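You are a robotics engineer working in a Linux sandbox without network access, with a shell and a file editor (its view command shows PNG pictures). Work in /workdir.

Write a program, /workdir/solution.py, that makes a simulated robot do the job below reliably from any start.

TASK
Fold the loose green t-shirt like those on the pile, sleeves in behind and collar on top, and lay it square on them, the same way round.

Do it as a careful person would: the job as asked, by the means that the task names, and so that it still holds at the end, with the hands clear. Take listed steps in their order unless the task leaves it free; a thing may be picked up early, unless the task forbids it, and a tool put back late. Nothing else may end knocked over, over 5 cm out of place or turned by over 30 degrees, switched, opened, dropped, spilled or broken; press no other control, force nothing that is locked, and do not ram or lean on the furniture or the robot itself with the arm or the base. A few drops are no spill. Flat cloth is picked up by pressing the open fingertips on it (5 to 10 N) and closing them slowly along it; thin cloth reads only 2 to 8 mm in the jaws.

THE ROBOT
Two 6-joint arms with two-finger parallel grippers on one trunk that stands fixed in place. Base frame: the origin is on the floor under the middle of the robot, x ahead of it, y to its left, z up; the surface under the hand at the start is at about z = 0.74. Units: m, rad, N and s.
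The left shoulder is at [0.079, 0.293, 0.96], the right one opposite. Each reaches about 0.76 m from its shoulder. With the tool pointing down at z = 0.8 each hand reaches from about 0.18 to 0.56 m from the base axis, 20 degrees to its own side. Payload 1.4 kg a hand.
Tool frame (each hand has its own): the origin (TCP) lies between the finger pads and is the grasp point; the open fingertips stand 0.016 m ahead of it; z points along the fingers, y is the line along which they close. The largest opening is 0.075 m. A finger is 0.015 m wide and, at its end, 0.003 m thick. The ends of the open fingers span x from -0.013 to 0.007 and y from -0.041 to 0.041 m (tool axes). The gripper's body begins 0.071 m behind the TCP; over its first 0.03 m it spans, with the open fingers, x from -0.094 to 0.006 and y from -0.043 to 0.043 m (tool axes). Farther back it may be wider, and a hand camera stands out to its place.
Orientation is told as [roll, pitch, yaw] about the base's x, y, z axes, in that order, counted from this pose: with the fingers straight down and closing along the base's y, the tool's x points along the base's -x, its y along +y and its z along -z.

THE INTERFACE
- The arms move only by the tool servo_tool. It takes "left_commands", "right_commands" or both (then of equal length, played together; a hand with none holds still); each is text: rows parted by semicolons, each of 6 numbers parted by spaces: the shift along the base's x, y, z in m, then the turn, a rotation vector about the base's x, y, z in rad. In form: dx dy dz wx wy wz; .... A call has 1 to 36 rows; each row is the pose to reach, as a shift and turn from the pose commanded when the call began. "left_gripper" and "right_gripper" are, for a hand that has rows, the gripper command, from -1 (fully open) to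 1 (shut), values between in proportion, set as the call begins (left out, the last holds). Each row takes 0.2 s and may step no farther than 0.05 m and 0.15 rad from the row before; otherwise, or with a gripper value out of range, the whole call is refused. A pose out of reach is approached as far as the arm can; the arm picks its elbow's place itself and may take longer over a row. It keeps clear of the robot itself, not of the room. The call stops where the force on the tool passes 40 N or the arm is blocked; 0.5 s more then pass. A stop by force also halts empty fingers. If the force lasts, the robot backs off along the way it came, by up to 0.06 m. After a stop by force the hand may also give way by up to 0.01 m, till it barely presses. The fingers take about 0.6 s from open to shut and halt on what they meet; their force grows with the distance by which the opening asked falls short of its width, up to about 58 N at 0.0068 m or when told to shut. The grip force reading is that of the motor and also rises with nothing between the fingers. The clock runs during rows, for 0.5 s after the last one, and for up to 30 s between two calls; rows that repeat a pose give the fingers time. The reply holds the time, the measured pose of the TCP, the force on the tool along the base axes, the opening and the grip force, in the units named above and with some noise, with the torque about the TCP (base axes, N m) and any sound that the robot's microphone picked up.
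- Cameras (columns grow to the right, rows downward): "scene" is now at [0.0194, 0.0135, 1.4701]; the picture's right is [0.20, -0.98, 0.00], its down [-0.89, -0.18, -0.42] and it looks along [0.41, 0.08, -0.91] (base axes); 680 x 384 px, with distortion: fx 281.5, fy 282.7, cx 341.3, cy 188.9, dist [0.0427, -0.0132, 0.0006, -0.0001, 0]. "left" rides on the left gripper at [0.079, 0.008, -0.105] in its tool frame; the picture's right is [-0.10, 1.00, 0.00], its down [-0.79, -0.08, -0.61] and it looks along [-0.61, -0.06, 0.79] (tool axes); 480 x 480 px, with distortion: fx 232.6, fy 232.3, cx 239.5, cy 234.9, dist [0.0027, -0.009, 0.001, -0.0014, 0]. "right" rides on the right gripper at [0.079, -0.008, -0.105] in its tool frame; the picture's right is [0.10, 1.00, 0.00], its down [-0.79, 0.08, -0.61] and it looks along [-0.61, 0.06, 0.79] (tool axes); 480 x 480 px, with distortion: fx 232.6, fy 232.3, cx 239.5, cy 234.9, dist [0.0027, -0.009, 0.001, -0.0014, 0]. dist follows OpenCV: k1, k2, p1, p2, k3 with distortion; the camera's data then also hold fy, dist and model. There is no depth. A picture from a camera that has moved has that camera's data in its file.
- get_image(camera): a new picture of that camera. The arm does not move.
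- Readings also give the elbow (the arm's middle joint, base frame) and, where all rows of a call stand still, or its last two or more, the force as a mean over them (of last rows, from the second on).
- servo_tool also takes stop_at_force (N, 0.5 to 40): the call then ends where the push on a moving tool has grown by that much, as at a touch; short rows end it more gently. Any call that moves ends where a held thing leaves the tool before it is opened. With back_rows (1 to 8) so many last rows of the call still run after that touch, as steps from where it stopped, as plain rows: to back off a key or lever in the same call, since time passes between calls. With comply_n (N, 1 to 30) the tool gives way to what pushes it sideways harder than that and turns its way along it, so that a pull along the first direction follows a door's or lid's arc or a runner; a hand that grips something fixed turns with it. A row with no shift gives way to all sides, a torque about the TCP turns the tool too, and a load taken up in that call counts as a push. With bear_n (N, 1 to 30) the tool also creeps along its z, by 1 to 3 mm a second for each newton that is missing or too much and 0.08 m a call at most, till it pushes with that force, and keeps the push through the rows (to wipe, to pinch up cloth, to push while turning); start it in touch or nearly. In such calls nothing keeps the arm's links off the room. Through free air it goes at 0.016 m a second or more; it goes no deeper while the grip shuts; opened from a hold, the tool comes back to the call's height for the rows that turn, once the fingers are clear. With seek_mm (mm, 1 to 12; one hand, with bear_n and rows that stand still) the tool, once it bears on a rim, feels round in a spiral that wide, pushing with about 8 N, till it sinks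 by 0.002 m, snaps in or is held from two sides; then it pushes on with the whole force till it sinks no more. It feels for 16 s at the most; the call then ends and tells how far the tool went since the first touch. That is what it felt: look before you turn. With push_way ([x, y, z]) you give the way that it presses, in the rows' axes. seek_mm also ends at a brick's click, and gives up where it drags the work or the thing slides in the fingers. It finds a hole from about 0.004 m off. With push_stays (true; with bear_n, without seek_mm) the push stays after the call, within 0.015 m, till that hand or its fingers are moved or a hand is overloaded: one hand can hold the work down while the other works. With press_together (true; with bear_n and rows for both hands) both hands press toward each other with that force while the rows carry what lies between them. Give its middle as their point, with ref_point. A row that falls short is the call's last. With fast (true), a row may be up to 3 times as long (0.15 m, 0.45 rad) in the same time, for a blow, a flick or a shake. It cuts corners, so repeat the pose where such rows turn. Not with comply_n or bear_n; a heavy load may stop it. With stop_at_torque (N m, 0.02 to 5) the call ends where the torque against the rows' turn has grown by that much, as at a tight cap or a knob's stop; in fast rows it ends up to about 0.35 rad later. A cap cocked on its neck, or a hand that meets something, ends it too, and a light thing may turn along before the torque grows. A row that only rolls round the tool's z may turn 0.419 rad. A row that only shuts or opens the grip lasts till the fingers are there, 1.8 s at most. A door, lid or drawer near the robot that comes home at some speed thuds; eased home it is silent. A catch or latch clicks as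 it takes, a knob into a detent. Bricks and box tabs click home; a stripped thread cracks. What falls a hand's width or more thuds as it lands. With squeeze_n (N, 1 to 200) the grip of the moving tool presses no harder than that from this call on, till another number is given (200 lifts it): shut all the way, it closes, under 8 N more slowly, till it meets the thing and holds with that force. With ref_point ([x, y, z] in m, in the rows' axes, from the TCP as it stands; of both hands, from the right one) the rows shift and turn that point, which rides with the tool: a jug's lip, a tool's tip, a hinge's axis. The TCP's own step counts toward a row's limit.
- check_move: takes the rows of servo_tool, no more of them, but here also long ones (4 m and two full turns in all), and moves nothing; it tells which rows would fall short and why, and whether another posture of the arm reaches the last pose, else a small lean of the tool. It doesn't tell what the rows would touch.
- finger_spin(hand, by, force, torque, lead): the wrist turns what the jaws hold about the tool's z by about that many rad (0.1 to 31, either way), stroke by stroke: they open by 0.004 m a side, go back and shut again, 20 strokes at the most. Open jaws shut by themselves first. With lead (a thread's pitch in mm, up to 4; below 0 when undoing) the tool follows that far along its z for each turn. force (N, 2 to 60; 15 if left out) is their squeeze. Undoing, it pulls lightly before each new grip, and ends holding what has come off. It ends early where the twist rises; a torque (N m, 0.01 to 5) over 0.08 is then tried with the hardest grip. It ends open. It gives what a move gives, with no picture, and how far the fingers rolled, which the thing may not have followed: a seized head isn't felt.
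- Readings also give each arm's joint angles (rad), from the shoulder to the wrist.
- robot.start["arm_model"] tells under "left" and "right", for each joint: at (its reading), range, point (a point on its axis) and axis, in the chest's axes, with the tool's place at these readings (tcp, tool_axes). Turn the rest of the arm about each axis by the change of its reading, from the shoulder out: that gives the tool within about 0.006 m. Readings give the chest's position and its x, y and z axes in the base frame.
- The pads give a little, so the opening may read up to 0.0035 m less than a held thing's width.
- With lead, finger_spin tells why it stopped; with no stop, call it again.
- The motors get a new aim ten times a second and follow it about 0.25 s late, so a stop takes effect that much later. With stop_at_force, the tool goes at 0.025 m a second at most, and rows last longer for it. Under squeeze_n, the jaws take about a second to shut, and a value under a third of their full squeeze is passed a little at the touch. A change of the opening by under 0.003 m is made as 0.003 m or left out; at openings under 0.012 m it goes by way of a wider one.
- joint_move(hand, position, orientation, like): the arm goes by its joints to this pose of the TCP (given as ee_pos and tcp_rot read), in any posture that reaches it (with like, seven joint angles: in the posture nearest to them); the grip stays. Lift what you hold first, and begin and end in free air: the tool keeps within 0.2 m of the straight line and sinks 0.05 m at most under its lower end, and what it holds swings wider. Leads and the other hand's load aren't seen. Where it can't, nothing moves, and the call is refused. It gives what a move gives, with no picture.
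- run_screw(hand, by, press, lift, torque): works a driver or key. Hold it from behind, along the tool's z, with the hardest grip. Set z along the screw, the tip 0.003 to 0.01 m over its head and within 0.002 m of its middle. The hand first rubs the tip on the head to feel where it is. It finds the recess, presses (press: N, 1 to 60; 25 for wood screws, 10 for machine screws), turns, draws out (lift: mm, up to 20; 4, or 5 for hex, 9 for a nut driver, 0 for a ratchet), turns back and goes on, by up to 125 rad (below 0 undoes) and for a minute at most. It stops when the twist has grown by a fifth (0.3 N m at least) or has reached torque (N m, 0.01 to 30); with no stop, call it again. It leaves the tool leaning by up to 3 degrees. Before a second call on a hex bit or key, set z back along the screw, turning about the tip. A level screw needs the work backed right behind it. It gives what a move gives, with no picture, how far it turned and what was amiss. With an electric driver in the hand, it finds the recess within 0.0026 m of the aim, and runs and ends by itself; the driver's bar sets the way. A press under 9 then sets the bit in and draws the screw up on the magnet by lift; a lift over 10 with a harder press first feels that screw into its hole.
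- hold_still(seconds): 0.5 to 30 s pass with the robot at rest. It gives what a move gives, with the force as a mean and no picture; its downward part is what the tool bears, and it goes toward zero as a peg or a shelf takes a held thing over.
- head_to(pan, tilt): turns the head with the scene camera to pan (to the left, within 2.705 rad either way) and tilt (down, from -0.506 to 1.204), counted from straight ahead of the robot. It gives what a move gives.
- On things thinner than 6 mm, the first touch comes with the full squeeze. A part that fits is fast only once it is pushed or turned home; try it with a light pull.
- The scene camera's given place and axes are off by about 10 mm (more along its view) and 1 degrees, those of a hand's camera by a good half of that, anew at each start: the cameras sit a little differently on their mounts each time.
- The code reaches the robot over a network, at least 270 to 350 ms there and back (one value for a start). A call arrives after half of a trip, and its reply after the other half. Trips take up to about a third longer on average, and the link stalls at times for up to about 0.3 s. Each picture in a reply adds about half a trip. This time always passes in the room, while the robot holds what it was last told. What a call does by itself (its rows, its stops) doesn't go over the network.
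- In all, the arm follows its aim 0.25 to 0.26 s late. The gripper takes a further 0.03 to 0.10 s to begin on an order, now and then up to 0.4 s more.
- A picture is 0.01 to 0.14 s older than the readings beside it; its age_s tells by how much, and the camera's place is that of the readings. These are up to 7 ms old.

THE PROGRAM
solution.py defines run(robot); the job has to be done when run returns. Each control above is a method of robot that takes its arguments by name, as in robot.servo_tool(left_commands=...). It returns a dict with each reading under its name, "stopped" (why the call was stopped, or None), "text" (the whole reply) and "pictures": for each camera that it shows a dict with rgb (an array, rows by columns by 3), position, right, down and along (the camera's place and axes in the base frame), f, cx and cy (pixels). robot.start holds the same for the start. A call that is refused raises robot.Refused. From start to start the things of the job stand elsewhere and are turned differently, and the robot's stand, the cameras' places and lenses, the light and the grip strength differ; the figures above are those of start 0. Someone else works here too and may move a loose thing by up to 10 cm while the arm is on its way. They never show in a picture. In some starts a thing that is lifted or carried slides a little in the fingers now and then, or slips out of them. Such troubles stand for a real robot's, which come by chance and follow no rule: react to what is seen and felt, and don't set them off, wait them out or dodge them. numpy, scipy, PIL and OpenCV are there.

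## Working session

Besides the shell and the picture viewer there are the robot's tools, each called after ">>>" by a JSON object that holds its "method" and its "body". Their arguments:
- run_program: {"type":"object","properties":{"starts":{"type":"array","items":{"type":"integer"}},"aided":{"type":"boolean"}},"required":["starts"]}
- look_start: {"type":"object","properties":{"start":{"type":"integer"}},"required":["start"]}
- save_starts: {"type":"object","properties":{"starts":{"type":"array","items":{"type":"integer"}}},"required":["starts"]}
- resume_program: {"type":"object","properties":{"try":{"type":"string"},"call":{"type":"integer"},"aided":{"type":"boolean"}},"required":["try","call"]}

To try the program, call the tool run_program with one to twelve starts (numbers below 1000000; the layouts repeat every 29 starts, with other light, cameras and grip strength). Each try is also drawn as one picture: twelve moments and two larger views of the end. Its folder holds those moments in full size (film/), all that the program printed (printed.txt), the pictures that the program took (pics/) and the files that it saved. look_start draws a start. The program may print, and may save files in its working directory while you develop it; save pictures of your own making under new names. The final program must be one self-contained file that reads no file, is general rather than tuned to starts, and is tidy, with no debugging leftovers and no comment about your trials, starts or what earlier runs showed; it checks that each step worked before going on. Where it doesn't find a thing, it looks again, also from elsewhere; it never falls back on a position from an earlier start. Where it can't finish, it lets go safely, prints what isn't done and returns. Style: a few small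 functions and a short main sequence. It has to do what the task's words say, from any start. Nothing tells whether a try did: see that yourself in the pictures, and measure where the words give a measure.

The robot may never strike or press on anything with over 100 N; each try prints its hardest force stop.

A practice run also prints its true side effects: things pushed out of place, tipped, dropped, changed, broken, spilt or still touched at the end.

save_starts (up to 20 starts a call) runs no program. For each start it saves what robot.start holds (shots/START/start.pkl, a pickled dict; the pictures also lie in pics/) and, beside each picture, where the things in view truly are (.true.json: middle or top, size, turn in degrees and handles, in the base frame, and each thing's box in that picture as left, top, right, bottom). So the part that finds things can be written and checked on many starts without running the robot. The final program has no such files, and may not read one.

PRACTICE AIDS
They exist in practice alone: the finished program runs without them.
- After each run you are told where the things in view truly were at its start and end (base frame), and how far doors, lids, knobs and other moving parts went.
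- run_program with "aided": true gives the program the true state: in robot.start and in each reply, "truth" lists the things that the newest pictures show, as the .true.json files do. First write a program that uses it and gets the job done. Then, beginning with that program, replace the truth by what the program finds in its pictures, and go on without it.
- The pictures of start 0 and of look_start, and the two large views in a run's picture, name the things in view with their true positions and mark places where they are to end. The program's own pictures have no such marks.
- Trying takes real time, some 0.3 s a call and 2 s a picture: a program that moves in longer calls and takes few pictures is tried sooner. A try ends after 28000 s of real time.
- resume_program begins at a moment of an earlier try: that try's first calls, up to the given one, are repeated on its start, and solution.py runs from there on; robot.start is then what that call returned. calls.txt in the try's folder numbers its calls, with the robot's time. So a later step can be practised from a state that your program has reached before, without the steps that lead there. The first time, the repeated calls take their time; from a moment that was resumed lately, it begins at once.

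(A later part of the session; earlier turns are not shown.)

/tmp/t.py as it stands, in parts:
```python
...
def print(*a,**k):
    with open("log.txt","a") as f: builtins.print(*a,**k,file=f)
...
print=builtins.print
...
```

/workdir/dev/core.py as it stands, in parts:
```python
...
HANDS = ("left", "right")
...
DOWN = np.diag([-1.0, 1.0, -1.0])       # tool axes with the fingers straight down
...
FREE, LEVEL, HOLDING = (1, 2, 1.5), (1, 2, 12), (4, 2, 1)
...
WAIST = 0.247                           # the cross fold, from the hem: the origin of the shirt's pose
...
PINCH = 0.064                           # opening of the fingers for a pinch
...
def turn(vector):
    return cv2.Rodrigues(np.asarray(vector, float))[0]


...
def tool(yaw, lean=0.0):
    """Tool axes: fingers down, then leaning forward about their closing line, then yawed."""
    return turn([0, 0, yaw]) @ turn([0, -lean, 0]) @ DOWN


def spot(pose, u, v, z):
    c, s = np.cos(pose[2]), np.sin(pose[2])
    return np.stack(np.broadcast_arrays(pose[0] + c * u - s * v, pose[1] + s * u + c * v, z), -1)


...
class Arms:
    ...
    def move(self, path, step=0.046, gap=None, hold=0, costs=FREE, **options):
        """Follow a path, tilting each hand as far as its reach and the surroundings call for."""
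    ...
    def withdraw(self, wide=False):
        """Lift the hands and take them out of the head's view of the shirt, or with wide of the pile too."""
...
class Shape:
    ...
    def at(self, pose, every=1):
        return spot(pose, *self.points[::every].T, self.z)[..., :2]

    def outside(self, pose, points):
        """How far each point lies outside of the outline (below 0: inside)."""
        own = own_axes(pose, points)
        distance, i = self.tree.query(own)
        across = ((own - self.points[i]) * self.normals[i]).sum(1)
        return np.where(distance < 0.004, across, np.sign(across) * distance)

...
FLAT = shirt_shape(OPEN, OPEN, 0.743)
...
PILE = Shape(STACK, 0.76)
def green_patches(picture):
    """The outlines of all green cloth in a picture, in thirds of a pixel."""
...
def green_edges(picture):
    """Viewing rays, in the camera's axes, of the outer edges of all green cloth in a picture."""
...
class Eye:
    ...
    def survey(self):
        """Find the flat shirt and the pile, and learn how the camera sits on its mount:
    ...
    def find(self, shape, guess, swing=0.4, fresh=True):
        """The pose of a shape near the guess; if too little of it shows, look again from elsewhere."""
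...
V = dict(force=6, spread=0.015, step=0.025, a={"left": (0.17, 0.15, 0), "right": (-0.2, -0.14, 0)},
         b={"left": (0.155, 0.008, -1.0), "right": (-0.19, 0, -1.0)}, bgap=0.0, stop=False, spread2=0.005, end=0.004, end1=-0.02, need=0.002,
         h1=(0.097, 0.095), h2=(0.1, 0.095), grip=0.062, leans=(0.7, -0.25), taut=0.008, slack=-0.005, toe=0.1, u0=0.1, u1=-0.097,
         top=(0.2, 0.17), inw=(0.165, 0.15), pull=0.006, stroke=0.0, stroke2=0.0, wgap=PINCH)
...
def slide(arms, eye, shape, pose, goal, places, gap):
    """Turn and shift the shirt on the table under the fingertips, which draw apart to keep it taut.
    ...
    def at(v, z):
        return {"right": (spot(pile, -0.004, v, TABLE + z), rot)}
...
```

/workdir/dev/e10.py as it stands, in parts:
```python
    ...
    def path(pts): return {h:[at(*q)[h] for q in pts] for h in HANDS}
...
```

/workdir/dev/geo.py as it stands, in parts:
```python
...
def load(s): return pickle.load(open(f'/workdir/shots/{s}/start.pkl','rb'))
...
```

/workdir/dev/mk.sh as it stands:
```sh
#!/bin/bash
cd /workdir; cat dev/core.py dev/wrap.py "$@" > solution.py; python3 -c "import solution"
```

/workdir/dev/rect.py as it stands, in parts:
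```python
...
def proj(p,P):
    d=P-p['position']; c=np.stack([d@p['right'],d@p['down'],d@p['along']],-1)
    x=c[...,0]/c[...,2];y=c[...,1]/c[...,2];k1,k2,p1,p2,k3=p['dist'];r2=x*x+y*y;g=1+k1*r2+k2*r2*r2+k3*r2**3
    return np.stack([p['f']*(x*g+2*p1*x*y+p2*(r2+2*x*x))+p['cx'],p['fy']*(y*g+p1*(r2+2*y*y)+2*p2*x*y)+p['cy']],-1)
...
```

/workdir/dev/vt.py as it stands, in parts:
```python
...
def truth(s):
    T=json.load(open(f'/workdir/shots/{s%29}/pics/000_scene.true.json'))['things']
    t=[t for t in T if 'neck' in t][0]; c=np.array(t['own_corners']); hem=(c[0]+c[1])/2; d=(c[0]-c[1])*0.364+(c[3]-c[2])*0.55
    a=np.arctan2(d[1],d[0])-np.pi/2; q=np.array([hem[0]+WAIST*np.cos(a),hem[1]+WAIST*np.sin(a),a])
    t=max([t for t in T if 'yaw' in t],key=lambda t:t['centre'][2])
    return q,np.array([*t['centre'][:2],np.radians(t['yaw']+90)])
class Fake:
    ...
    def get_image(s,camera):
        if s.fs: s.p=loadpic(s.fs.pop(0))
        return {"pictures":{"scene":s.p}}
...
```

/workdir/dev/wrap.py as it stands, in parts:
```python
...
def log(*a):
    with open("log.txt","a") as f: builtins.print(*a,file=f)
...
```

```bash
cd /workdir/dev; cat > hc.py <<'EOF'
"""fit the hand cameras in the start pictures to the true flat shirt"""
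import sys,pickle; sys.path.insert(0,'/workdir/dev')
from core import *
import vt
from rect import proj
def ground(p,rays,m,z):
    A=np.array([p['right'],p['down'],p['along']]).T
    o=p['position']+m[:3]; r=rays@(turn(m[3:])@A).T
    return o+r*(z-o[2])/np.minimum(r[:,2:],-0.01)
def fitcam(p,shape,pose):
    rays=green_edges(p)
    px=rays[:,:2]*p['f']+[p['cx'],p['cy']]
    rays=rays[(px>4).all(1)&(px<475).all(1)]
    x=np.zeros(6)
    for sc in (0.03,0.01,0.004,0.0015):
        x=least_squares(lambda m:np.r_[shape.outside(pose,ground(p,rays,m,shape.z)),0.02*m[:3],0.01*m[3:]],x,loss='cauchy',f_scale=sc,max_nfev=15).x
    r=shape.outside(pose,ground(p,rays,x,shape.z))
    return x,np.mean(abs(r)<0.003),rays
if __name__=='__main__':
  T=[]
  for s in range(29):
    st=pickle.load(open(f'/workdir/shots/{s}/start.pkl','rb')); q,_=vt.truth(s); row=''
    for h in HANDS:
        p=st['pictures'][h]; x,g,rays=fitcam(p,FLAT,q)
        tip=np.array(st[h+'_ee_pos'])+[0,0,-0.016]
        e=p['position']+x[:3]+turn(x[3:])@(tip-p['position'])-tip
        row+=f" | {h[0]} cam {(x[:3]*1000).round()} rot {np.degrees(x[3:]).round(1)} tip {(e*1000).round()} ok {g:.2f}"
        if s in (0,15,19,23):
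            im=(255*(p['rgb']/255.)**0.7).astype(np.uint8).copy()
            A=turn(x[3:])@np.array([p['right'],p['down'],p['along']]).T
            p2={**p,'position':p['position']+x[:3],'right':A[:,0],'down':A[:,1],'along':A[:,2]}
            for pp,c in ((p,(255,0,0)),(p2,(0,0,255))):
                P=spot(q,*FLAT.points[::3].T,FLAT.z); P=P[(P-pp['position'])@pp['along']>0.05]
                for u in proj(pp,P): 
                    if abs(u).max()<1000: cv2.circle(im,tuple(np.round(u).astype(int).tolist()),1,c,-1)
            T.append(im)
    print(s,row)
  cv2.imwrite('/workdir/dev/m.png',np.vstack([np.hstack(T[:4]),np.hstack(T[4:])])[:,:,::-1])
EOF
python3 hc.py
```

```text
0  | l cam [-8.  0. 12.] rot [-0.1 -0.3 -0.7] tip [-7. -1. 12.] ok 0.56 | r cam [-19.   4.   2.] rot [ 1.5 -5.1  1. ] tip [-8.  9. 10.] ok 0.57
1  | l cam [-9.  4.  5.] rot [ 0.8 -2.3 -1.3] tip [-5.  4.  9.] ok 0.63 | r cam [  66.   39. -315.] rot [  2.9 -11.7   1.6] tip [  88.   47. -296.] ok 1.00
2  | l cam [-13.   3.   0.] rot [-1.1 -3.7  1.2] tip [-6.  2.  5.] ok 0.57 | r cam [  59.    7. -315.] rot [-0.  0.  0.] tip [  59.    7. -315.] ok 1.00
3  | l cam [-12.  -2.  -4.] rot [ 0.9 -4.1  1.8] tip [-3.  2.  2.] ok 0.56 | r cam [   3.    0. -314.] rot [-0.  0.  0.] tip [   3.    0. -314.] ok 1.00
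4  | l cam [-4.  2. -5.] rot [-1.8 -0.8  2. ] tip [-2.  1. -3.] ok 0.62 | r cam [  -2.   -0. -314.] rot [0.3 2.  0.4] tip [  -6.    1. -317.] ok 1.00
5  | l cam [-10.   8.  17.] rot [ 2.9 -1.2 -7.3] tip [-9.  4. 18.] ok 0.66 | r cam [  21.  118. -315.] rot [  4.1 -14.5   5.2] tip [  47.  134. -290.] ok 1.00
6  | l cam [-7. -3.  1.] rot [0.  0.  0.7] tip [-7. -2.  1.] ok 0.58 | r cam [ -32.  277. -316.] rot [-10.5 -36.5 -14.1] tip [  21.  233. -243.] ok 1.00
7  | l cam [ 2.  8. -1.] rot [-0.7  2.4  1.5] tip [-3.  9. -4.] ok 0.60 | r cam [ 114.    2. -314.] rot [-0.  0.  0.] tip [ 114.    2. -314.] ok 1.00
8  | l cam [ 2.  8. -8.] rot [ 1.1  0.3 -2.4] tip [ 1.  7. -9.] ok 0.58 | r cam [ -16.   34. -353.] rot [17.2  8.5 -3.3] tip [ -33.   67. -357.] ok 1.00
9  | l cam [  1.  -6. -10.] rot [-1.2 -3.8 -0.2] tip [ 9. -8. -5.] ok 0.67 | r cam [ -11.   -1. -352.] rot [-0.  0.  0.] tip [ -11.   -1. -352.] ok 1.00
10  | l cam [12.  5. -3.] rot [ 0.1  2.6 -2.9] tip [ 6.  1. -6.] ok 0.53 | r cam [  12.    2. -315.] rot [-0.  0.  0.] tip [  12.    2. -315.] ok 1.00
11  | l cam [-4.  4.  4.] rot [-1.6  0.2 -1.2] tip [-5. -1.  5.] ok 0.56 | r cam [   8.    1. -314.] rot [-0.  0.  0.] tip [   8.    1. -314.] ok 1.00
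12  | l cam [-0. -1.  6.] rot [ 0.7  1.4 -0.9] tip [-3. -1.  4.] ok 0.61 | r cam [  37.  335. -334.] rot [-17.2 -31.7 -21.1] tip [  79.  269. -269.] ok 0.56
13  | l cam [3. 0. 9.] rot [4.3 0.9 0.4] tip [ 1. 10.  8.] ok 0.59 | r cam [-107.  147. -195.] rot [ -3.5 -26.1   3.5] tip [ -61.  147. -148.] ok 0.22
14  | l cam [ 3. -2. -3.] rot [ 0.1 -2.2  2. ] tip [8. 1. 0.] ok 0.57 | r cam [ 3. -2. -1.] rot [-0.2 -0.1  1.6] tip [ 3. -0. -1.] ok 0.54
15  | l cam [0. 3. 7.] rot [-0.6  0.   1.8] tip [0. 4. 7.] ok 0.60 | r cam [  15.    1. -314.] rot [-0.  0.  0.] tip [  15.    1. -314.] ok 1.00
16  | l cam [-10.   1.  -7.] rot [ 0.8 -3.9 -3.9] tip [-3. -3. -2.] ok 0.58 | r cam [-8.  2.  1.] rot [-0.8 -1.6 -1.8] tip [-5. -2.  3.] ok 0.54
17  | l cam [ 1. -6. -2.] rot [1.6 0.1 6.2] tip [ 1.  6. -2.] ok 0.60 | r cam [ 124.    4. -356.] rot [-0.  0.  0.] tip [ 124.    4. -356.] ok 1.00
18  | l cam [-2. -7. -7.] rot [ 1.  -1.5 -0.6] tip [ 1. -5. -5.] ok 0.62 | r cam [  3.   5. -10.] rot [-1.5 -1.4  0.6] tip [ 6.  3. -8.] ok 0.56
19  | l cam [ 5. -1.  4.] rot [2.5 5.6 2.4] tip [-7.  7. -3.] ok 0.63 | r cam [ -33.   -1. -315.] rot [-0.  0.  0.] tip [ -33.   -1. -315.] ok 1.00
20  | l cam [-4.  4.  8.] rot [-0.4  0.   1.5] tip [-4.  6.  8.] ok 0.57 | r cam [  46.    5. -314.] rot [-0.  0.  0.] tip [  46.    5. -314.] ok 1.00
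21  | l cam [-3.  6. -0.] rot [ 0.3 -0.8 -0.6] tip [-2.  5.  1.] ok 0.57 | r cam [  64.  -26. -339.] rot [-14.8  -7.9   3.2] tip [  81.  -51. -326.] ok 1.00
22  | l cam [-5.  1.  8.] rot [ 1.1  0.2 -2.4] tip [-5.  0.  8.] ok 0.60 | r cam [ -14.    8. -351.] rot [25.5 31.9  2.7] tip [ -88.   68. -357.] ok 1.00
23  | l cam [-24. -11.   2.] rot [-2.4 -5.8 -0.4] tip [-12. -17.  11.] ok 0.67 | r cam [4. 1. 5.] rot [-2.6  1.   0.7] tip [ 2. -4.  3.] ok 0.52
24  | l cam [ 6. -0. -5.] rot [ 1.  -0.8  1.1] tip [ 8.  4. -4.] ok 0.72 | r cam [  19.   -7. -314.] rot [  5.7 -11.3   0.3] tip [  41.    5. -295.] ok 1.00
25  | l cam [-1. -2. -1.] rot [-0.6  1.5 -1.3] tip [-4. -5. -3.] ok 0.64 | r cam [ 316.  -17. -113.] rot [15.7 16.8 24.4] tip [ 262.   41. -118.] ok 0.16
26  | l cam [3. 4. 4.] rot [1.  1.6 2.3] tip [0. 9. 1.] ok 0.74 | r cam [ -21.  290. -352.] rot [-13.2 -34.8  -7.2] tip [  32.  255. -283.] ok 1.00
27  | l cam [-7. -2. -2.] rot [-3.2 -4.   3.3] tip [ 2. -4.  4.] ok 0.51 | r cam [ -20.   -2. -315.] rot [-0.  0.  0.] tip [ -20.   -2. -315.] ok 1.00
28  | l cam [2. 3. 2.] rot [2.4 1.3 0. ] tip [-1.  8.  0.] ok 0.53 | r cam [ -18.    2. -315.] rot [ 5.1 -7.1 -0.2] tip [  -4.   12. -303.] ok 1.00
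```

View /workdir/dev/m.png

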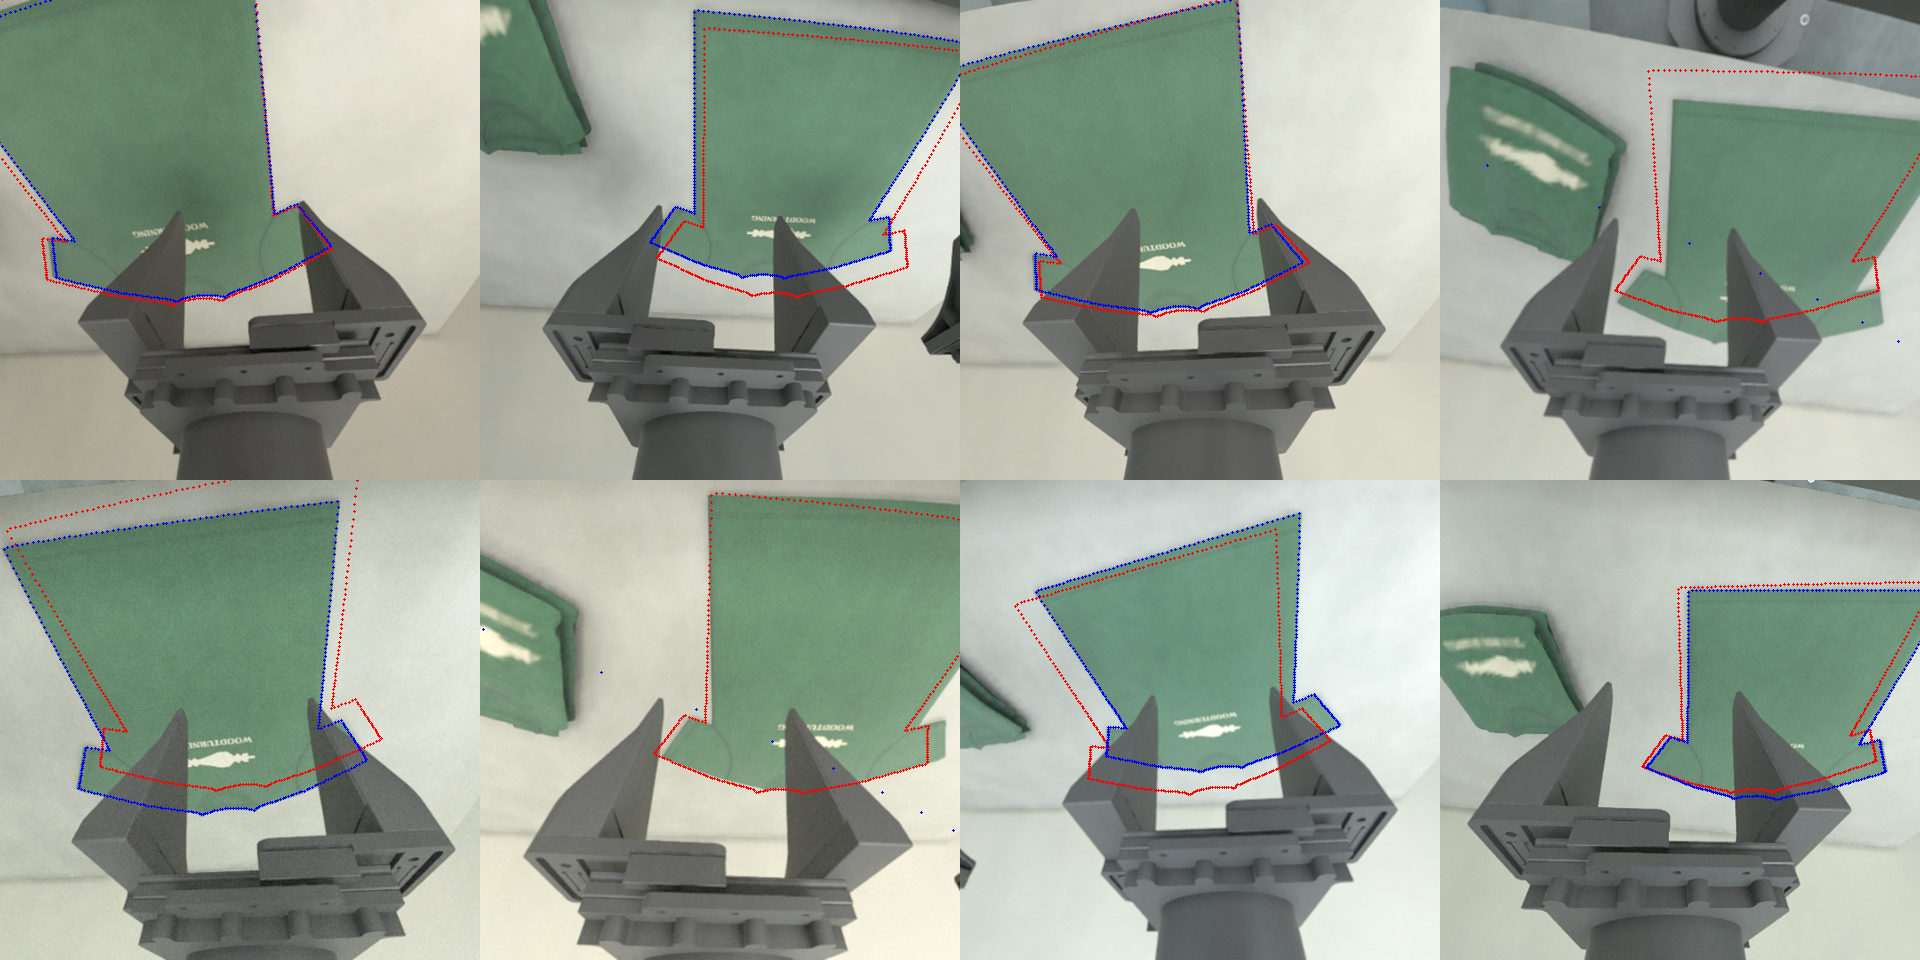

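```bash
cd /workdir/dev; cat > x3.py <<'EOF'

import pickle
def fold_and_stack(arms, eye):
    data=[]
    def shots(tag,shirt,hands=HANDS):
        for h in hands:
            r=arms.robot.get_image(camera=h)
            p=dict(r['pictures'][h]); p['rgb']=cv2.imencode('.png',p['rgb'])[1]
            data.append(dict(tag=tag,hand=h,pic=p,q=arms.state[h+'_joint angles'],pos=arms.state[h+'_ee_pos'],rot=arms.state[h+'_tcp_rot'],gap=arms.state[h+'_finger_gap'],shirt=shirt,truth=r.get('truth'),keys=list(r.keys())))
        pickle.dump(dict(data=data,model=arms.robot.start['arm_model'],chest=(arms.robot.start['chest position'],arms.robot.start['chest axes'])),open('cal.pkl','wb'))
    def go(tag,shirt,l,r,gap=0.074):
        try: arms.move([{'left':(np.array(l[:3],float),tool(*l[3:])),'right':(np.array(r[:3],float),tool(*r[3:]))}],gap=gap,hold=1,costs=LEVEL)
        except Trouble as e: log(tag,e)
        shots(tag,shirt)
    shots('start',None)
    arms.withdraw(wide=True)
    shirt, pile = eye.survey()
    log('mount',eye.mount)
    x,y=shirt[:2]
    go('a',shirt,(0.30,y+0.2,0.92,-0.4,0),(0.30,y-0.2,0.92,0.4,0))
    go('b',shirt,(0.45,y+0.25,0.92,-1.2,0),(0.45,y-0.25,0.92,1.4,0))
    go('c',shirt,(0.55,y+0.2,0.90,-1.2,0.3),(0.55,y-0.2,0.90,1.4,0))
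    go('d',shirt,(0.43,y+0.1,0.85,-1.0,0.7),(0.45,y-0.15,0.85,0.8,-0.25))
    go('e',shirt,(0.36,y+0.12,0.82,0.0,0),(0.33,y-0.15,0.82,0.0,0))
    go('f',shirt,(0.45,y+0.0,0.92,1.2,0),(0.3,-0.3,1.0,0.8,0.3))
    go('g',shirt,(0.3,0.4,1.0,-0.8,0.3),(0.45,y+0.08,0.92,-1.0,-0.25))
    arms.withdraw(wide=True)
    goal = np.array([0.47, np.clip(PILE.at(pile)[:, 1].max() + 0.33, 0.14, 0.18), 1.52])
    slide(arms, eye, FLAT, shirt, goal, V["a"], 0.0)
    arms.withdraw()
    shirt = eye.find(FLAT, goal)
    for side in (1,-1):
        for z in (0.9,0.78):
            go(f'side{side}_{z}',shirt,(*spot(shirt,0.435-WAIST,side*0.097,z),shirt[2],0),(*spot(shirt,0.03-WAIST,side*0.097,z),shirt[2],0),PINCH)
    go('h',shirt,(0.47,0.2,0.92,1.5,0),(0.47,-0.12,0.92,1.5,0))
    arms.withdraw()
    go('w',shirt,(0.426,0.2,0.85,-1.1,0.7),(0.49,0.06,0.85,-1.1,-0.25),PINCH)
    arms.withdraw()
EOF
./mk.sh dev/x3.py
```

```text
(no output)
```

>>> {"method": "run_program", "body": {"starts": [19,23,15,5,14,27], "aided": true}}

```text
start 19: the program ran to its end; ended at 102 s after 61 calls; force stops 0; side effects: none; picture: runs/027_start19/film.png
truly, at the start (base frame, m): green t-shirt middle [0.456, 0.066, 0.742], its own corners (two of the hem, then the upper outer ends) [[0.189, 0.238, 0.742], [0.204, -0.127, 0.743], [0.594, -0.203, 0.743], [0.571, 0.346, 0.743]], the middle of its top edge [0.68, 0.075, 0.742], 100% lying open; folded green t-shirt middle [0.378, -0.414, 0.771], turned -111.0 degrees; folded green t-shirt middle [0.374, -0.406, 0.75], turned -114.0 degrees
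truly, at the end (base frame, m): green t-shirt middle [0.493, 0.108, 0.744], its own corners (two of the hem, then the upper outer ends) [[0.281, -0.097, 0.742], [0.643, -0.129, 0.742], [0.776, 0.119, 0.742], [0.264, 0.31, 0.743]], the middle of its top edge [0.554, 0.307, 0.742], 94% lying open; folded green t-shirt middle [0.378, -0.414, 0.771], turned -111.0 degrees; folded green t-shirt middle [0.374, -0.406, 0.75], turned -114.0 degrees

start 23: the program ran to its end; ended at 104 s after 62 calls; force stops 0; side effects: none; picture: runs/027_start23/film.png
truly, at the start (base frame, m): green t-shirt middle [0.516, 0.067, 0.742], its own corners (two of the hem, then the upper outer ends) [[0.235, 0.215, 0.742], [0.282, -0.147, 0.743], [0.677, -0.189, 0.743], [0.607, 0.355, 0.743]], the middle of its top edge [0.738, 0.095, 0.742], 100% lying open; folded green t-shirt middle [0.46, -0.434, 0.771], turned -80.0 degrees; folded green t-shirt middle [0.453, -0.43, 0.75], turned -83.0 degrees
truly, at the end (base frame, m): green t-shirt middle [0.477, 0.147, 0.742], its own corners (two of the hem, then the upper outer ends) [[0.271, -0.079, 0.742], [0.627, -0.132, 0.743], [0.756, 0.231, 0.742], [0.225, 0.301, 0.742]], the middle of its top edge [0.501, 0.368, 0.742], 100% lying open; folded green t-shirt middle [0.46, -0.434, 0.771], turned -80.0 degrees; folded green t-shirt middle [0.453, -0.43, 0.75], turned -83.0 degrees

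start 15: the program ran to its end; ended at 107 s after 61 calls; force stops 0; side effects: none; picture: runs/027_start15/film.png
truly, at the start (base frame, m): green t-shirt middle [0.502, 0.075, 0.742], its own corners (two of the hem, then the upper outer ends) [[0.227, 0.232, 0.742], [0.26, -0.131, 0.743], [0.654, -0.187, 0.743], [0.603, 0.36, 0.743]], the middle of its top edge [0.725, 0.095, 0.742], 100% lying open; folded green t-shirt middle [0.395, -0.311, 0.771], turned -107.0 degrees; folded green t-shirt middle [0.391, -0.304, 0.75], turned -110.0 degrees
truly, at the end (base frame, m): green t-shirt middle [0.468, 0.15, 0.742], its own corners (two of the hem, then the upper outer ends) [[0.255, -0.074, 0.742], [0.613, -0.133, 0.743], [0.749, 0.229, 0.742], [0.218, 0.311, 0.742]], the middle of its top edge [0.495, 0.37, 0.742], 100% lying open; folded green t-shirt middle [0.395, -0.311, 0.771], turned -107.0 degrees; folded green t-shirt middle [0.391, -0.304, 0.75], turned -110.0 degrees

start 5: the program ran to its end; ended at 104 s after 61 calls; force stops 0; side effects: none; picture: runs/027_start5/film.png
truly, at the start (base frame, m): green t-shirt middle [0.555, 0.172, 0.742], its own corners (two of the hem, then the upper outer ends) [[0.329, 0.395, 0.742], [0.269, 0.036, 0.743], [0.634, -0.119, 0.743], [0.726, 0.422, 0.743]], the middle of its top edge [0.776, 0.135, 0.742], 100% lying open; folded green t-shirt middle [0.416, -0.337, 0.771], turned -77.0 degrees; folded green t-shirt middle [0.409, -0.333, 0.75], turned -80.0 degrees
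truly, at the end (base frame, m): green t-shirt middle [0.462, 0.14, 0.742], its own corners (two of the hem, then the upper outer ends) [[0.258, -0.094, 0.742], [0.617, -0.137, 0.743], [0.742, 0.233, 0.742], [0.206, 0.292, 0.741]], the middle of its top edge [0.482, 0.361, 0.742], 100% lying open; folded green t-shirt middle [0.416, -0.337, 0.771], turned -77.0 degrees; folded green t-shirt middle [0.409, -0.333, 0.75], turned -80.0 degrees

start 14: the program ran to its end; ended at 109 s after 62 calls; force stops 0; side effects: none; picture: runs/027_start14/film.png
truly, at the start (base frame, m): green t-shirt middle [0.47, -0.07, 0.742], its own corners (two of the hem, then the upper outer ends) [[0.201, 0.099, 0.742], [0.22, -0.265, 0.743], [0.61, -0.337, 0.743], [0.583, 0.211, 0.743]], the middle of its top edge [0.694, -0.058, 0.742], 100% lying open; folded green t-shirt middle [0.36, -0.545, 0.771], turned -101.0 degrees; folded green t-shirt middle [0.355, -0.538, 0.75], turned -104.0 degrees
truly, at the end (base frame, m): green t-shirt middle [0.479, 0.141, 0.742], its own corners (two of the hem, then the upper outer ends) [[0.281, -0.091, 0.742], [0.639, -0.133, 0.742], [0.755, 0.232, 0.742], [0.224, 0.288, 0.742]], the middle of its top edge [0.495, 0.362, 0.742], 100% lying open; folded green t-shirt middle [0.36, -0.545, 0.771], turned -101.0 degrees; folded green t-shirt middle [0.355, -0.538, 0.75], turned -104.0 degrees

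start 27: the program ran to its end; ended at 105 s after 61 calls; force stops 0; side effects: none; picture: runs/027_start27/film.png
truly, at the start (base frame, m): green t-shirt middle [0.464, 0.091, 0.742], its own corners (two of the hem, then the upper outer ends) [[0.186, 0.244, 0.742], [0.225, -0.118, 0.743], [0.62, -0.168, 0.743], [0.56, 0.377, 0.743]], the middle of its top edge [0.687, 0.115, 0.742], 100% lying open; folded green t-shirt middle [0.358, -0.348, 0.771], turned -102.0 degrees; folded green t-shirt middle [0.353, -0.341, 0.75], turned -104.0 degrees
truly, at the end (base frame, m): green t-shirt middle [0.487, 0.149, 0.742], its own corners (two of the hem, then the upper outer ends) [[0.285, -0.083, 0.742], [0.642, -0.128, 0.742], [0.765, 0.238, 0.742], [0.232, 0.299, 0.742]], the middle of its top edge [0.507, 0.37, 0.742], 100% lying open; folded green t-shirt middle [0.358, -0.348, 0.771], turned -102.0 degrees; folded green t-shirt middle [0.353, -0.341, 0.75], turned -104.0 degrees
```

```bash
cd /workdir/dev; cat > hc2.py <<'EOF'
import sys,pickle; sys.path.insert(0,'/workdir/dev')
from core import *
import vt
from rect import proj
np.set_printoptions(suppress=True,linewidth=200)
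def tpose(T):
    t=[t for t in T if 'neck' in t]
    if not t: return None
    t=t[0]; c=np.array(t['own_corners']); hem=(c[0]+c[1])/2; d=(c[0]-c[1])*0.364+(c[3]-c[2])*0.55
    a=np.arctan2(d[1],d[0])-np.pi/2; return np.array([hem[0]+WAIST*np.cos(a),hem[1]+WAIST*np.sin(a),a])
def clean_edges(p):
    """edges of green against the light table only"""
    rgb=p['rgb']; L=cv2.GaussianBlur(rgb.astype(np.float32).sum(2),(0,0),0.8)
    C=green_patches(p)
    if not C: return np.zeros((0,3))
    px=(np.vstack([c[::4] for c in C])[:,0]-1)/3
    i=np.clip(np.round(px).astype(int),0,479)
    hi=cv2.dilate(L,np.ones((7,7)))[i[:,1],i[:,0]]; lo=cv2.erode(L,np.ones((7,7)))[i[:,1],i[:,0]]
    ok=(hi>0.62*np.percentile(L,90))&(hi>1.35*lo)&(px>3).all(1)&(px<476).all(1)
    px=px[ok]
    if not len(px): return np.zeros((0,3))
    lens=np.array([[p["f"],0,p["cx"]],[0,p["fy"],p["cy"]],[0,0,1]])
    r=cv2.undistortPoints(px[:,None],lens,np.array(p['dist'],float))[:,0]
    return np.c_[r,np.ones(len(r))]
def load(s,run=27):
    D=pickle.load(open(f'/workdir/runs/{run:03d}_start{s}/cal.pkl','rb')); last=None
    for d in D['data']:
        d['pic']['rgb']=cv2.imdecode(d['pic']['rgb'],1); d['true']=tpose(d['truth'] or [])
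        if d['true'] is None: d['true']=last
        last=d['true']; d['rays']=clean_edges(d['pic'])
    return D
def cam(p): return np.array(p['position']),np.array([p['right'],p['down'],p['along']]).T
def miss(o,A,rays,pose,shape=FLAT):
    """angular miss of edge rays from the outline"""
    r=rays@A.T; r/=np.linalg.norm(r,axis=1)[:,None]; t=(shape.z-o[2])/np.minimum(r[:,2],-0.05)
    return shape.outside(pose,o+r*t[:,None])/np.maximum(t,0.02)
def fit1(d,x0=np.zeros(6)):
    o,A=cam(d['pic']); tip=np.array(d['pos']); x=x0
    def pose(x): R=turn(x[3:]); return tip+x[:3]+R@(o-tip),R@A
    for sc in (0.1,0.03,0.01,0.004):
        x=least_squares(lambda x:np.r_[miss(*pose(x),d['rays'],d['true']),1.0*x[:3],0.1*x[3:]],x,loss='cauchy',f_scale=sc,max_nfev=15).x
    r=miss(*pose(x),d['rays'],d['true']); return x,np.mean(abs(r)<0.008),pose(x)
def draw(d,oA,extra=None):
    p=d['pic']; im=(255*(p['rgb']/255.)**0.7).astype(np.uint8).copy(); o,A=oA
    pp={**p,'position':o,'right':A[:,0],'down':A[:,1],'along':A[:,2]}
    P=spot(d['true'],*FLAT.points[::3].T,FLAT.z); P=P[(P-o)@A[:,2]>0.03]
    for r in d['rays'][::2]: cv2.circle(im,(int(r[0]*p['f']+p['cx']),int(r[1]*p['fy']+p['cy'])),1,(255,255,0),-1)
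    for u in proj(pp,P):
        if abs(u).max()<1000: cv2.circle(im,tuple(np.round(u).astype(int).tolist()),1,(0,0,255),-1)
    cv2.putText(im,d['tag']+d['hand'][0],(5,470),0,0.9,(255,0,0),2)
    return cv2.resize(im,(300,300),interpolation=cv2.INTER_AREA)
if __name__=='__main__':
  for s in sys.argv[1:]:
    D=load(s); T=[]
    for h in HANDS:
      for d in D['data']:
        if d['hand']!=h: continue
        if len(d['rays'])<20: T.append(draw(d,cam(d['pic']))); continue
        x,g,oA=fit1(d); R=Rotation.from_euler('xyz',d['rot']).as_matrix()@DOWN
        print(s,h[0],f"{d['tag']:12}",'tcp',(x[:3]*1000).round(),'rot',np.degrees(x[3:]).round(1),'| tool axes',(x[:3]@R*1000).round(),np.degrees(x[3:]@R).round(1),'ok %.2f n %d'%(g,len(d['rays'])),np.round(d['q'],2)[[0,1,3,4,5,6]])
        T.append(draw(d,oA))
    while len(T)%7: T.append(T[0]*0)
    cv2.imwrite('/workdir/dev/m.png',np.vstack([np.hstack(T[i:i+7]) for i in range(0,len(T),7)])[:,:,::-1])
EOF
python3 hc2.py 23
```

```text
23 l start        tcp [-14. -16.  11.] rot [-2.4 -5.8 -0.3] | tool axes [ 14. -16. -10.] [ 2.4 -5.8  0.4] ok 0.92 n 630 [0.56 0.3  1.42 1.42 1.57 0.55]
23 l a            tcp [ 377. -187.  146.] rot [37.3 49.3 17. ] | tool axes [-421.  -23. -145.] [-14.8  60.  -17.2] ok 0.18 n 575 [ 0.18  0.07  1.93  1.14  1.57 -0.23]
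23 l b            tcp [-10.   4.  11.] rot [ 0.3 -5.7 -0.5] | tool axes [  7.  -8. -11.] [-5.4 -1.8  0.5] ok 0.94 n 515 [ 0.07  0.53  1.32  1.28  1.57 -1.13]
23 l c            tcp [-12.   6.   7.] rot [ 0.2 -5.6 -0.3] | tool axes [ 7. -9. -9.] [-5.  -1.9  2. ] ok 0.95 n 619 [ 0.04  0.88  0.8   1.33  1.27 -1.13]
23 l d            tcp [-20.  -4.  15.] rot [ 0.6 -6.1  1.7] | tool axes [ -4. -19. -16.] [-5.3 -2.7  2.2] ok 0.80 n 431 [ 0.2   0.24  2.14  0.23  1.09 -0.68]
23 l e            tcp [ 96. -12. 111.] rot [-5.  17.1  4.3] | tool axes [ -98.  -12. -109.] [ 5.  17.1 -4.4] ok 0.46 n 548 [0.33 0.46 1.84 0.82 1.57 0.33]
23 l f            tcp [  1. -16.  14.] rot [-1.4 -5.9 -0.3] | tool axes [ 14.  -6. -14.] [ 6.  -0.8  0.3] ok 0.80 n 695 [0.44 0.74 1.   1.41 1.57 1.64]
23 l g            tcp [-69. -99. -34.] rot [ 17.9 -13.5   6.3] | tool axes [ -11. -119.   39.] [-23.1   3.2   0.4] ok 0.46 n 424 [-0.43 -0.08  1.74  1.37  1.3  -1.2 ]
23 l side1_0.9    tcp [29. 31. 13.] rot [-5.7 -2.9  0.1] | tool axes [-35. -25. -13.] [ 3.7  5.3 -0.1] ok 0.90 n 362 [-0.22  0.35  1.67  1.13  1.57  1.22]
23 l side1_0.78   tcp [ 256. -109.    4.] rot [31. 24. 12.] | tool axes [  74. -268.   -4.] [-27.8 -27.6 -12.2] ok 0.39 n 600 [-0.22  0.55  1.9   0.7   1.57  1.22]
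23 l side-1_0.9   tcp [1. 0. 4.] rot [-1.5 -7.1 -1.3] | tool axes [-4. -1. -2.] [ 5.2 -2.  -4.9] ok 1.00 n 245 [0.21 0.98 0.79 1.14 2.47 1.17]
23 l side-1_0.78  tcp [18. -0.  7.] rot [ 1.3 -3.6  2.9] | tool axes [ -6. -18.  -4.] [ 1.7 -2.  -4. ] ok 0.97 n 357 [0.05 1.2  0.67 1.18 2.01 1.41]
23 l h            tcp [ 6. 19. 24.] rot [-4.6 -6.5 -0. ] | tool axes [-20.  -5. -24.] [6.8 4.1 0. ] ok 0.82 n 603 [0.13 0.59 1.27 1.29 1.57 1.63]
23 l w            tcp [-17.  20.  17.] rot [ 1.1 -5.5  0.6] | tool axes [  9.  -6. -30.] [-4.5 -1.5  3. ] ok 0.69 n 525 [ 0.08  0.24  2.12  0.38  0.99 -0.9 ]
23 r start        tcp [ 2. -3.  3.] rot [-2.6  1.   0.7] | tool axes [-2. -3. -3.] [ 2.6  1.1 -0.7] ok 0.78 n 688 [0.5  0.21 1.5  1.43 1.57 0.5 ]
23 r a            tcp [ 3. -5.  1.] rot [-2.4  1.   0.7] | tool axes [-0. -6. -1.] [ 1.8  1.9 -0.7] ok 0.71 n 601 [0.57 0.26 1.71 1.17 1.57 0.17]
23 r b            tcp [ 1. -2.  2.] rot [-3.   2.9  1.2] | tool axes [ 2. -1. -2.] [-2.3  3.5 -1.2] ok 0.87 n 516 [ 0.38  0.62  1.19  1.34  1.57 -1.01]
23 r c            tcp [-3.  1. -6.] rot [-2.7  3.6  1. ] | tool axes [2. 4. 6.] [-3.1  3.3  0.5] ok 0.95 n 660 [ 0.24  0.91  0.77  1.24  1.14 -1.09]
23 r d            tcp [ 3. -2.  2.] rot [-2.8  2.1  0.9] | tool axes [-1. -4. -2.] [ 0.4  3.5 -0.9] ok 1.00 n 468 [ 0.53  1.    0.8   1.35  1.57 -0.28]
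23 r e            tcp [ 4. -6. -6.] rot [-2.7 -0.3  0.9] | tool axes [-4. -6.  6.] [ 2.7 -0.4 -0.8] ok 0.85 n 581 [0.6  0.54 1.74 0.88 1.57 0.6 ]
23 r f            tcp [ -71.  335. -129.] rot [-15.7 -14.8 -11.1] | tool axes [-142.  286.  180.] [23.9  0.7  4.4] ok 0.16 n 626 [-0.04 -0.2   1.84  1.29  1.35 -0.81]
23 r g            tcp [  9.   1. -15.] rot [-4.3  0.9 -0.9] | tool axes [-13.  10.   7.] [ 0.4 -3.8  2.4] ok 0.94 n 803 [0.56 1.15 0.67 1.07 0.68 1.96]
23 r side1_0.9    tcp [ 89. -57.  29.] rot [ 7.1 15.7  6.2] | tool axes [ 44. -96. -29.] [-16.6  -4.8  -6. ] ok 0.51 n 682 [ 0.75  0.53  1.4   1.2   1.57 -0.68]
23 r side1_0.78   tcp [ 72. -26.  86.] rot [-9.3  9.6  4.2] | tool axes [ 18. -74. -86.] [-8.4 10.5 -4.2] ok 0.68 n 277 [ 0.74  0.7   1.64  0.82  1.57 -0.7 ]
23 r side-1_0.9   tcp [-8. -4.  3.] rot [-3.4  2.4  0.9] | tool axes [ 3.  7. -6.] [-2.1  3.8  0.1] ok 0.62 n 727 [ 0.3   0.9   0.82  1.16  1.1  -1.05]
23 r side-1_0.78  tcp [-52. -17.  24.] rot [-1.2 -6.9 -5.3] | tool axes [ 15.  50. -30.] [8.3 0.4 2.9] ok 0.63 n 411 [ 0.38  1.14  0.78  1.06  1.3  -1.05]
23 r h            tcp [-5. -6.  9.] rot [-4.1  1.8  1.1] | tool axes [  6.   4. -10.] [-1.5  4.2 -1. ] ok 0.87 n 386 [ 0.48  0.84  0.82  1.47  1.53 -1.02]
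23 r w            tcp [159.  68.  14.] rot [ 3.5 19.2  6.5] | tool axes [ 33. 170.  -0.] [18.7  7.8  3.4] ok 0.17 n 549 [0.46 1.13 0.75 1.15 1.04 1.83]
```

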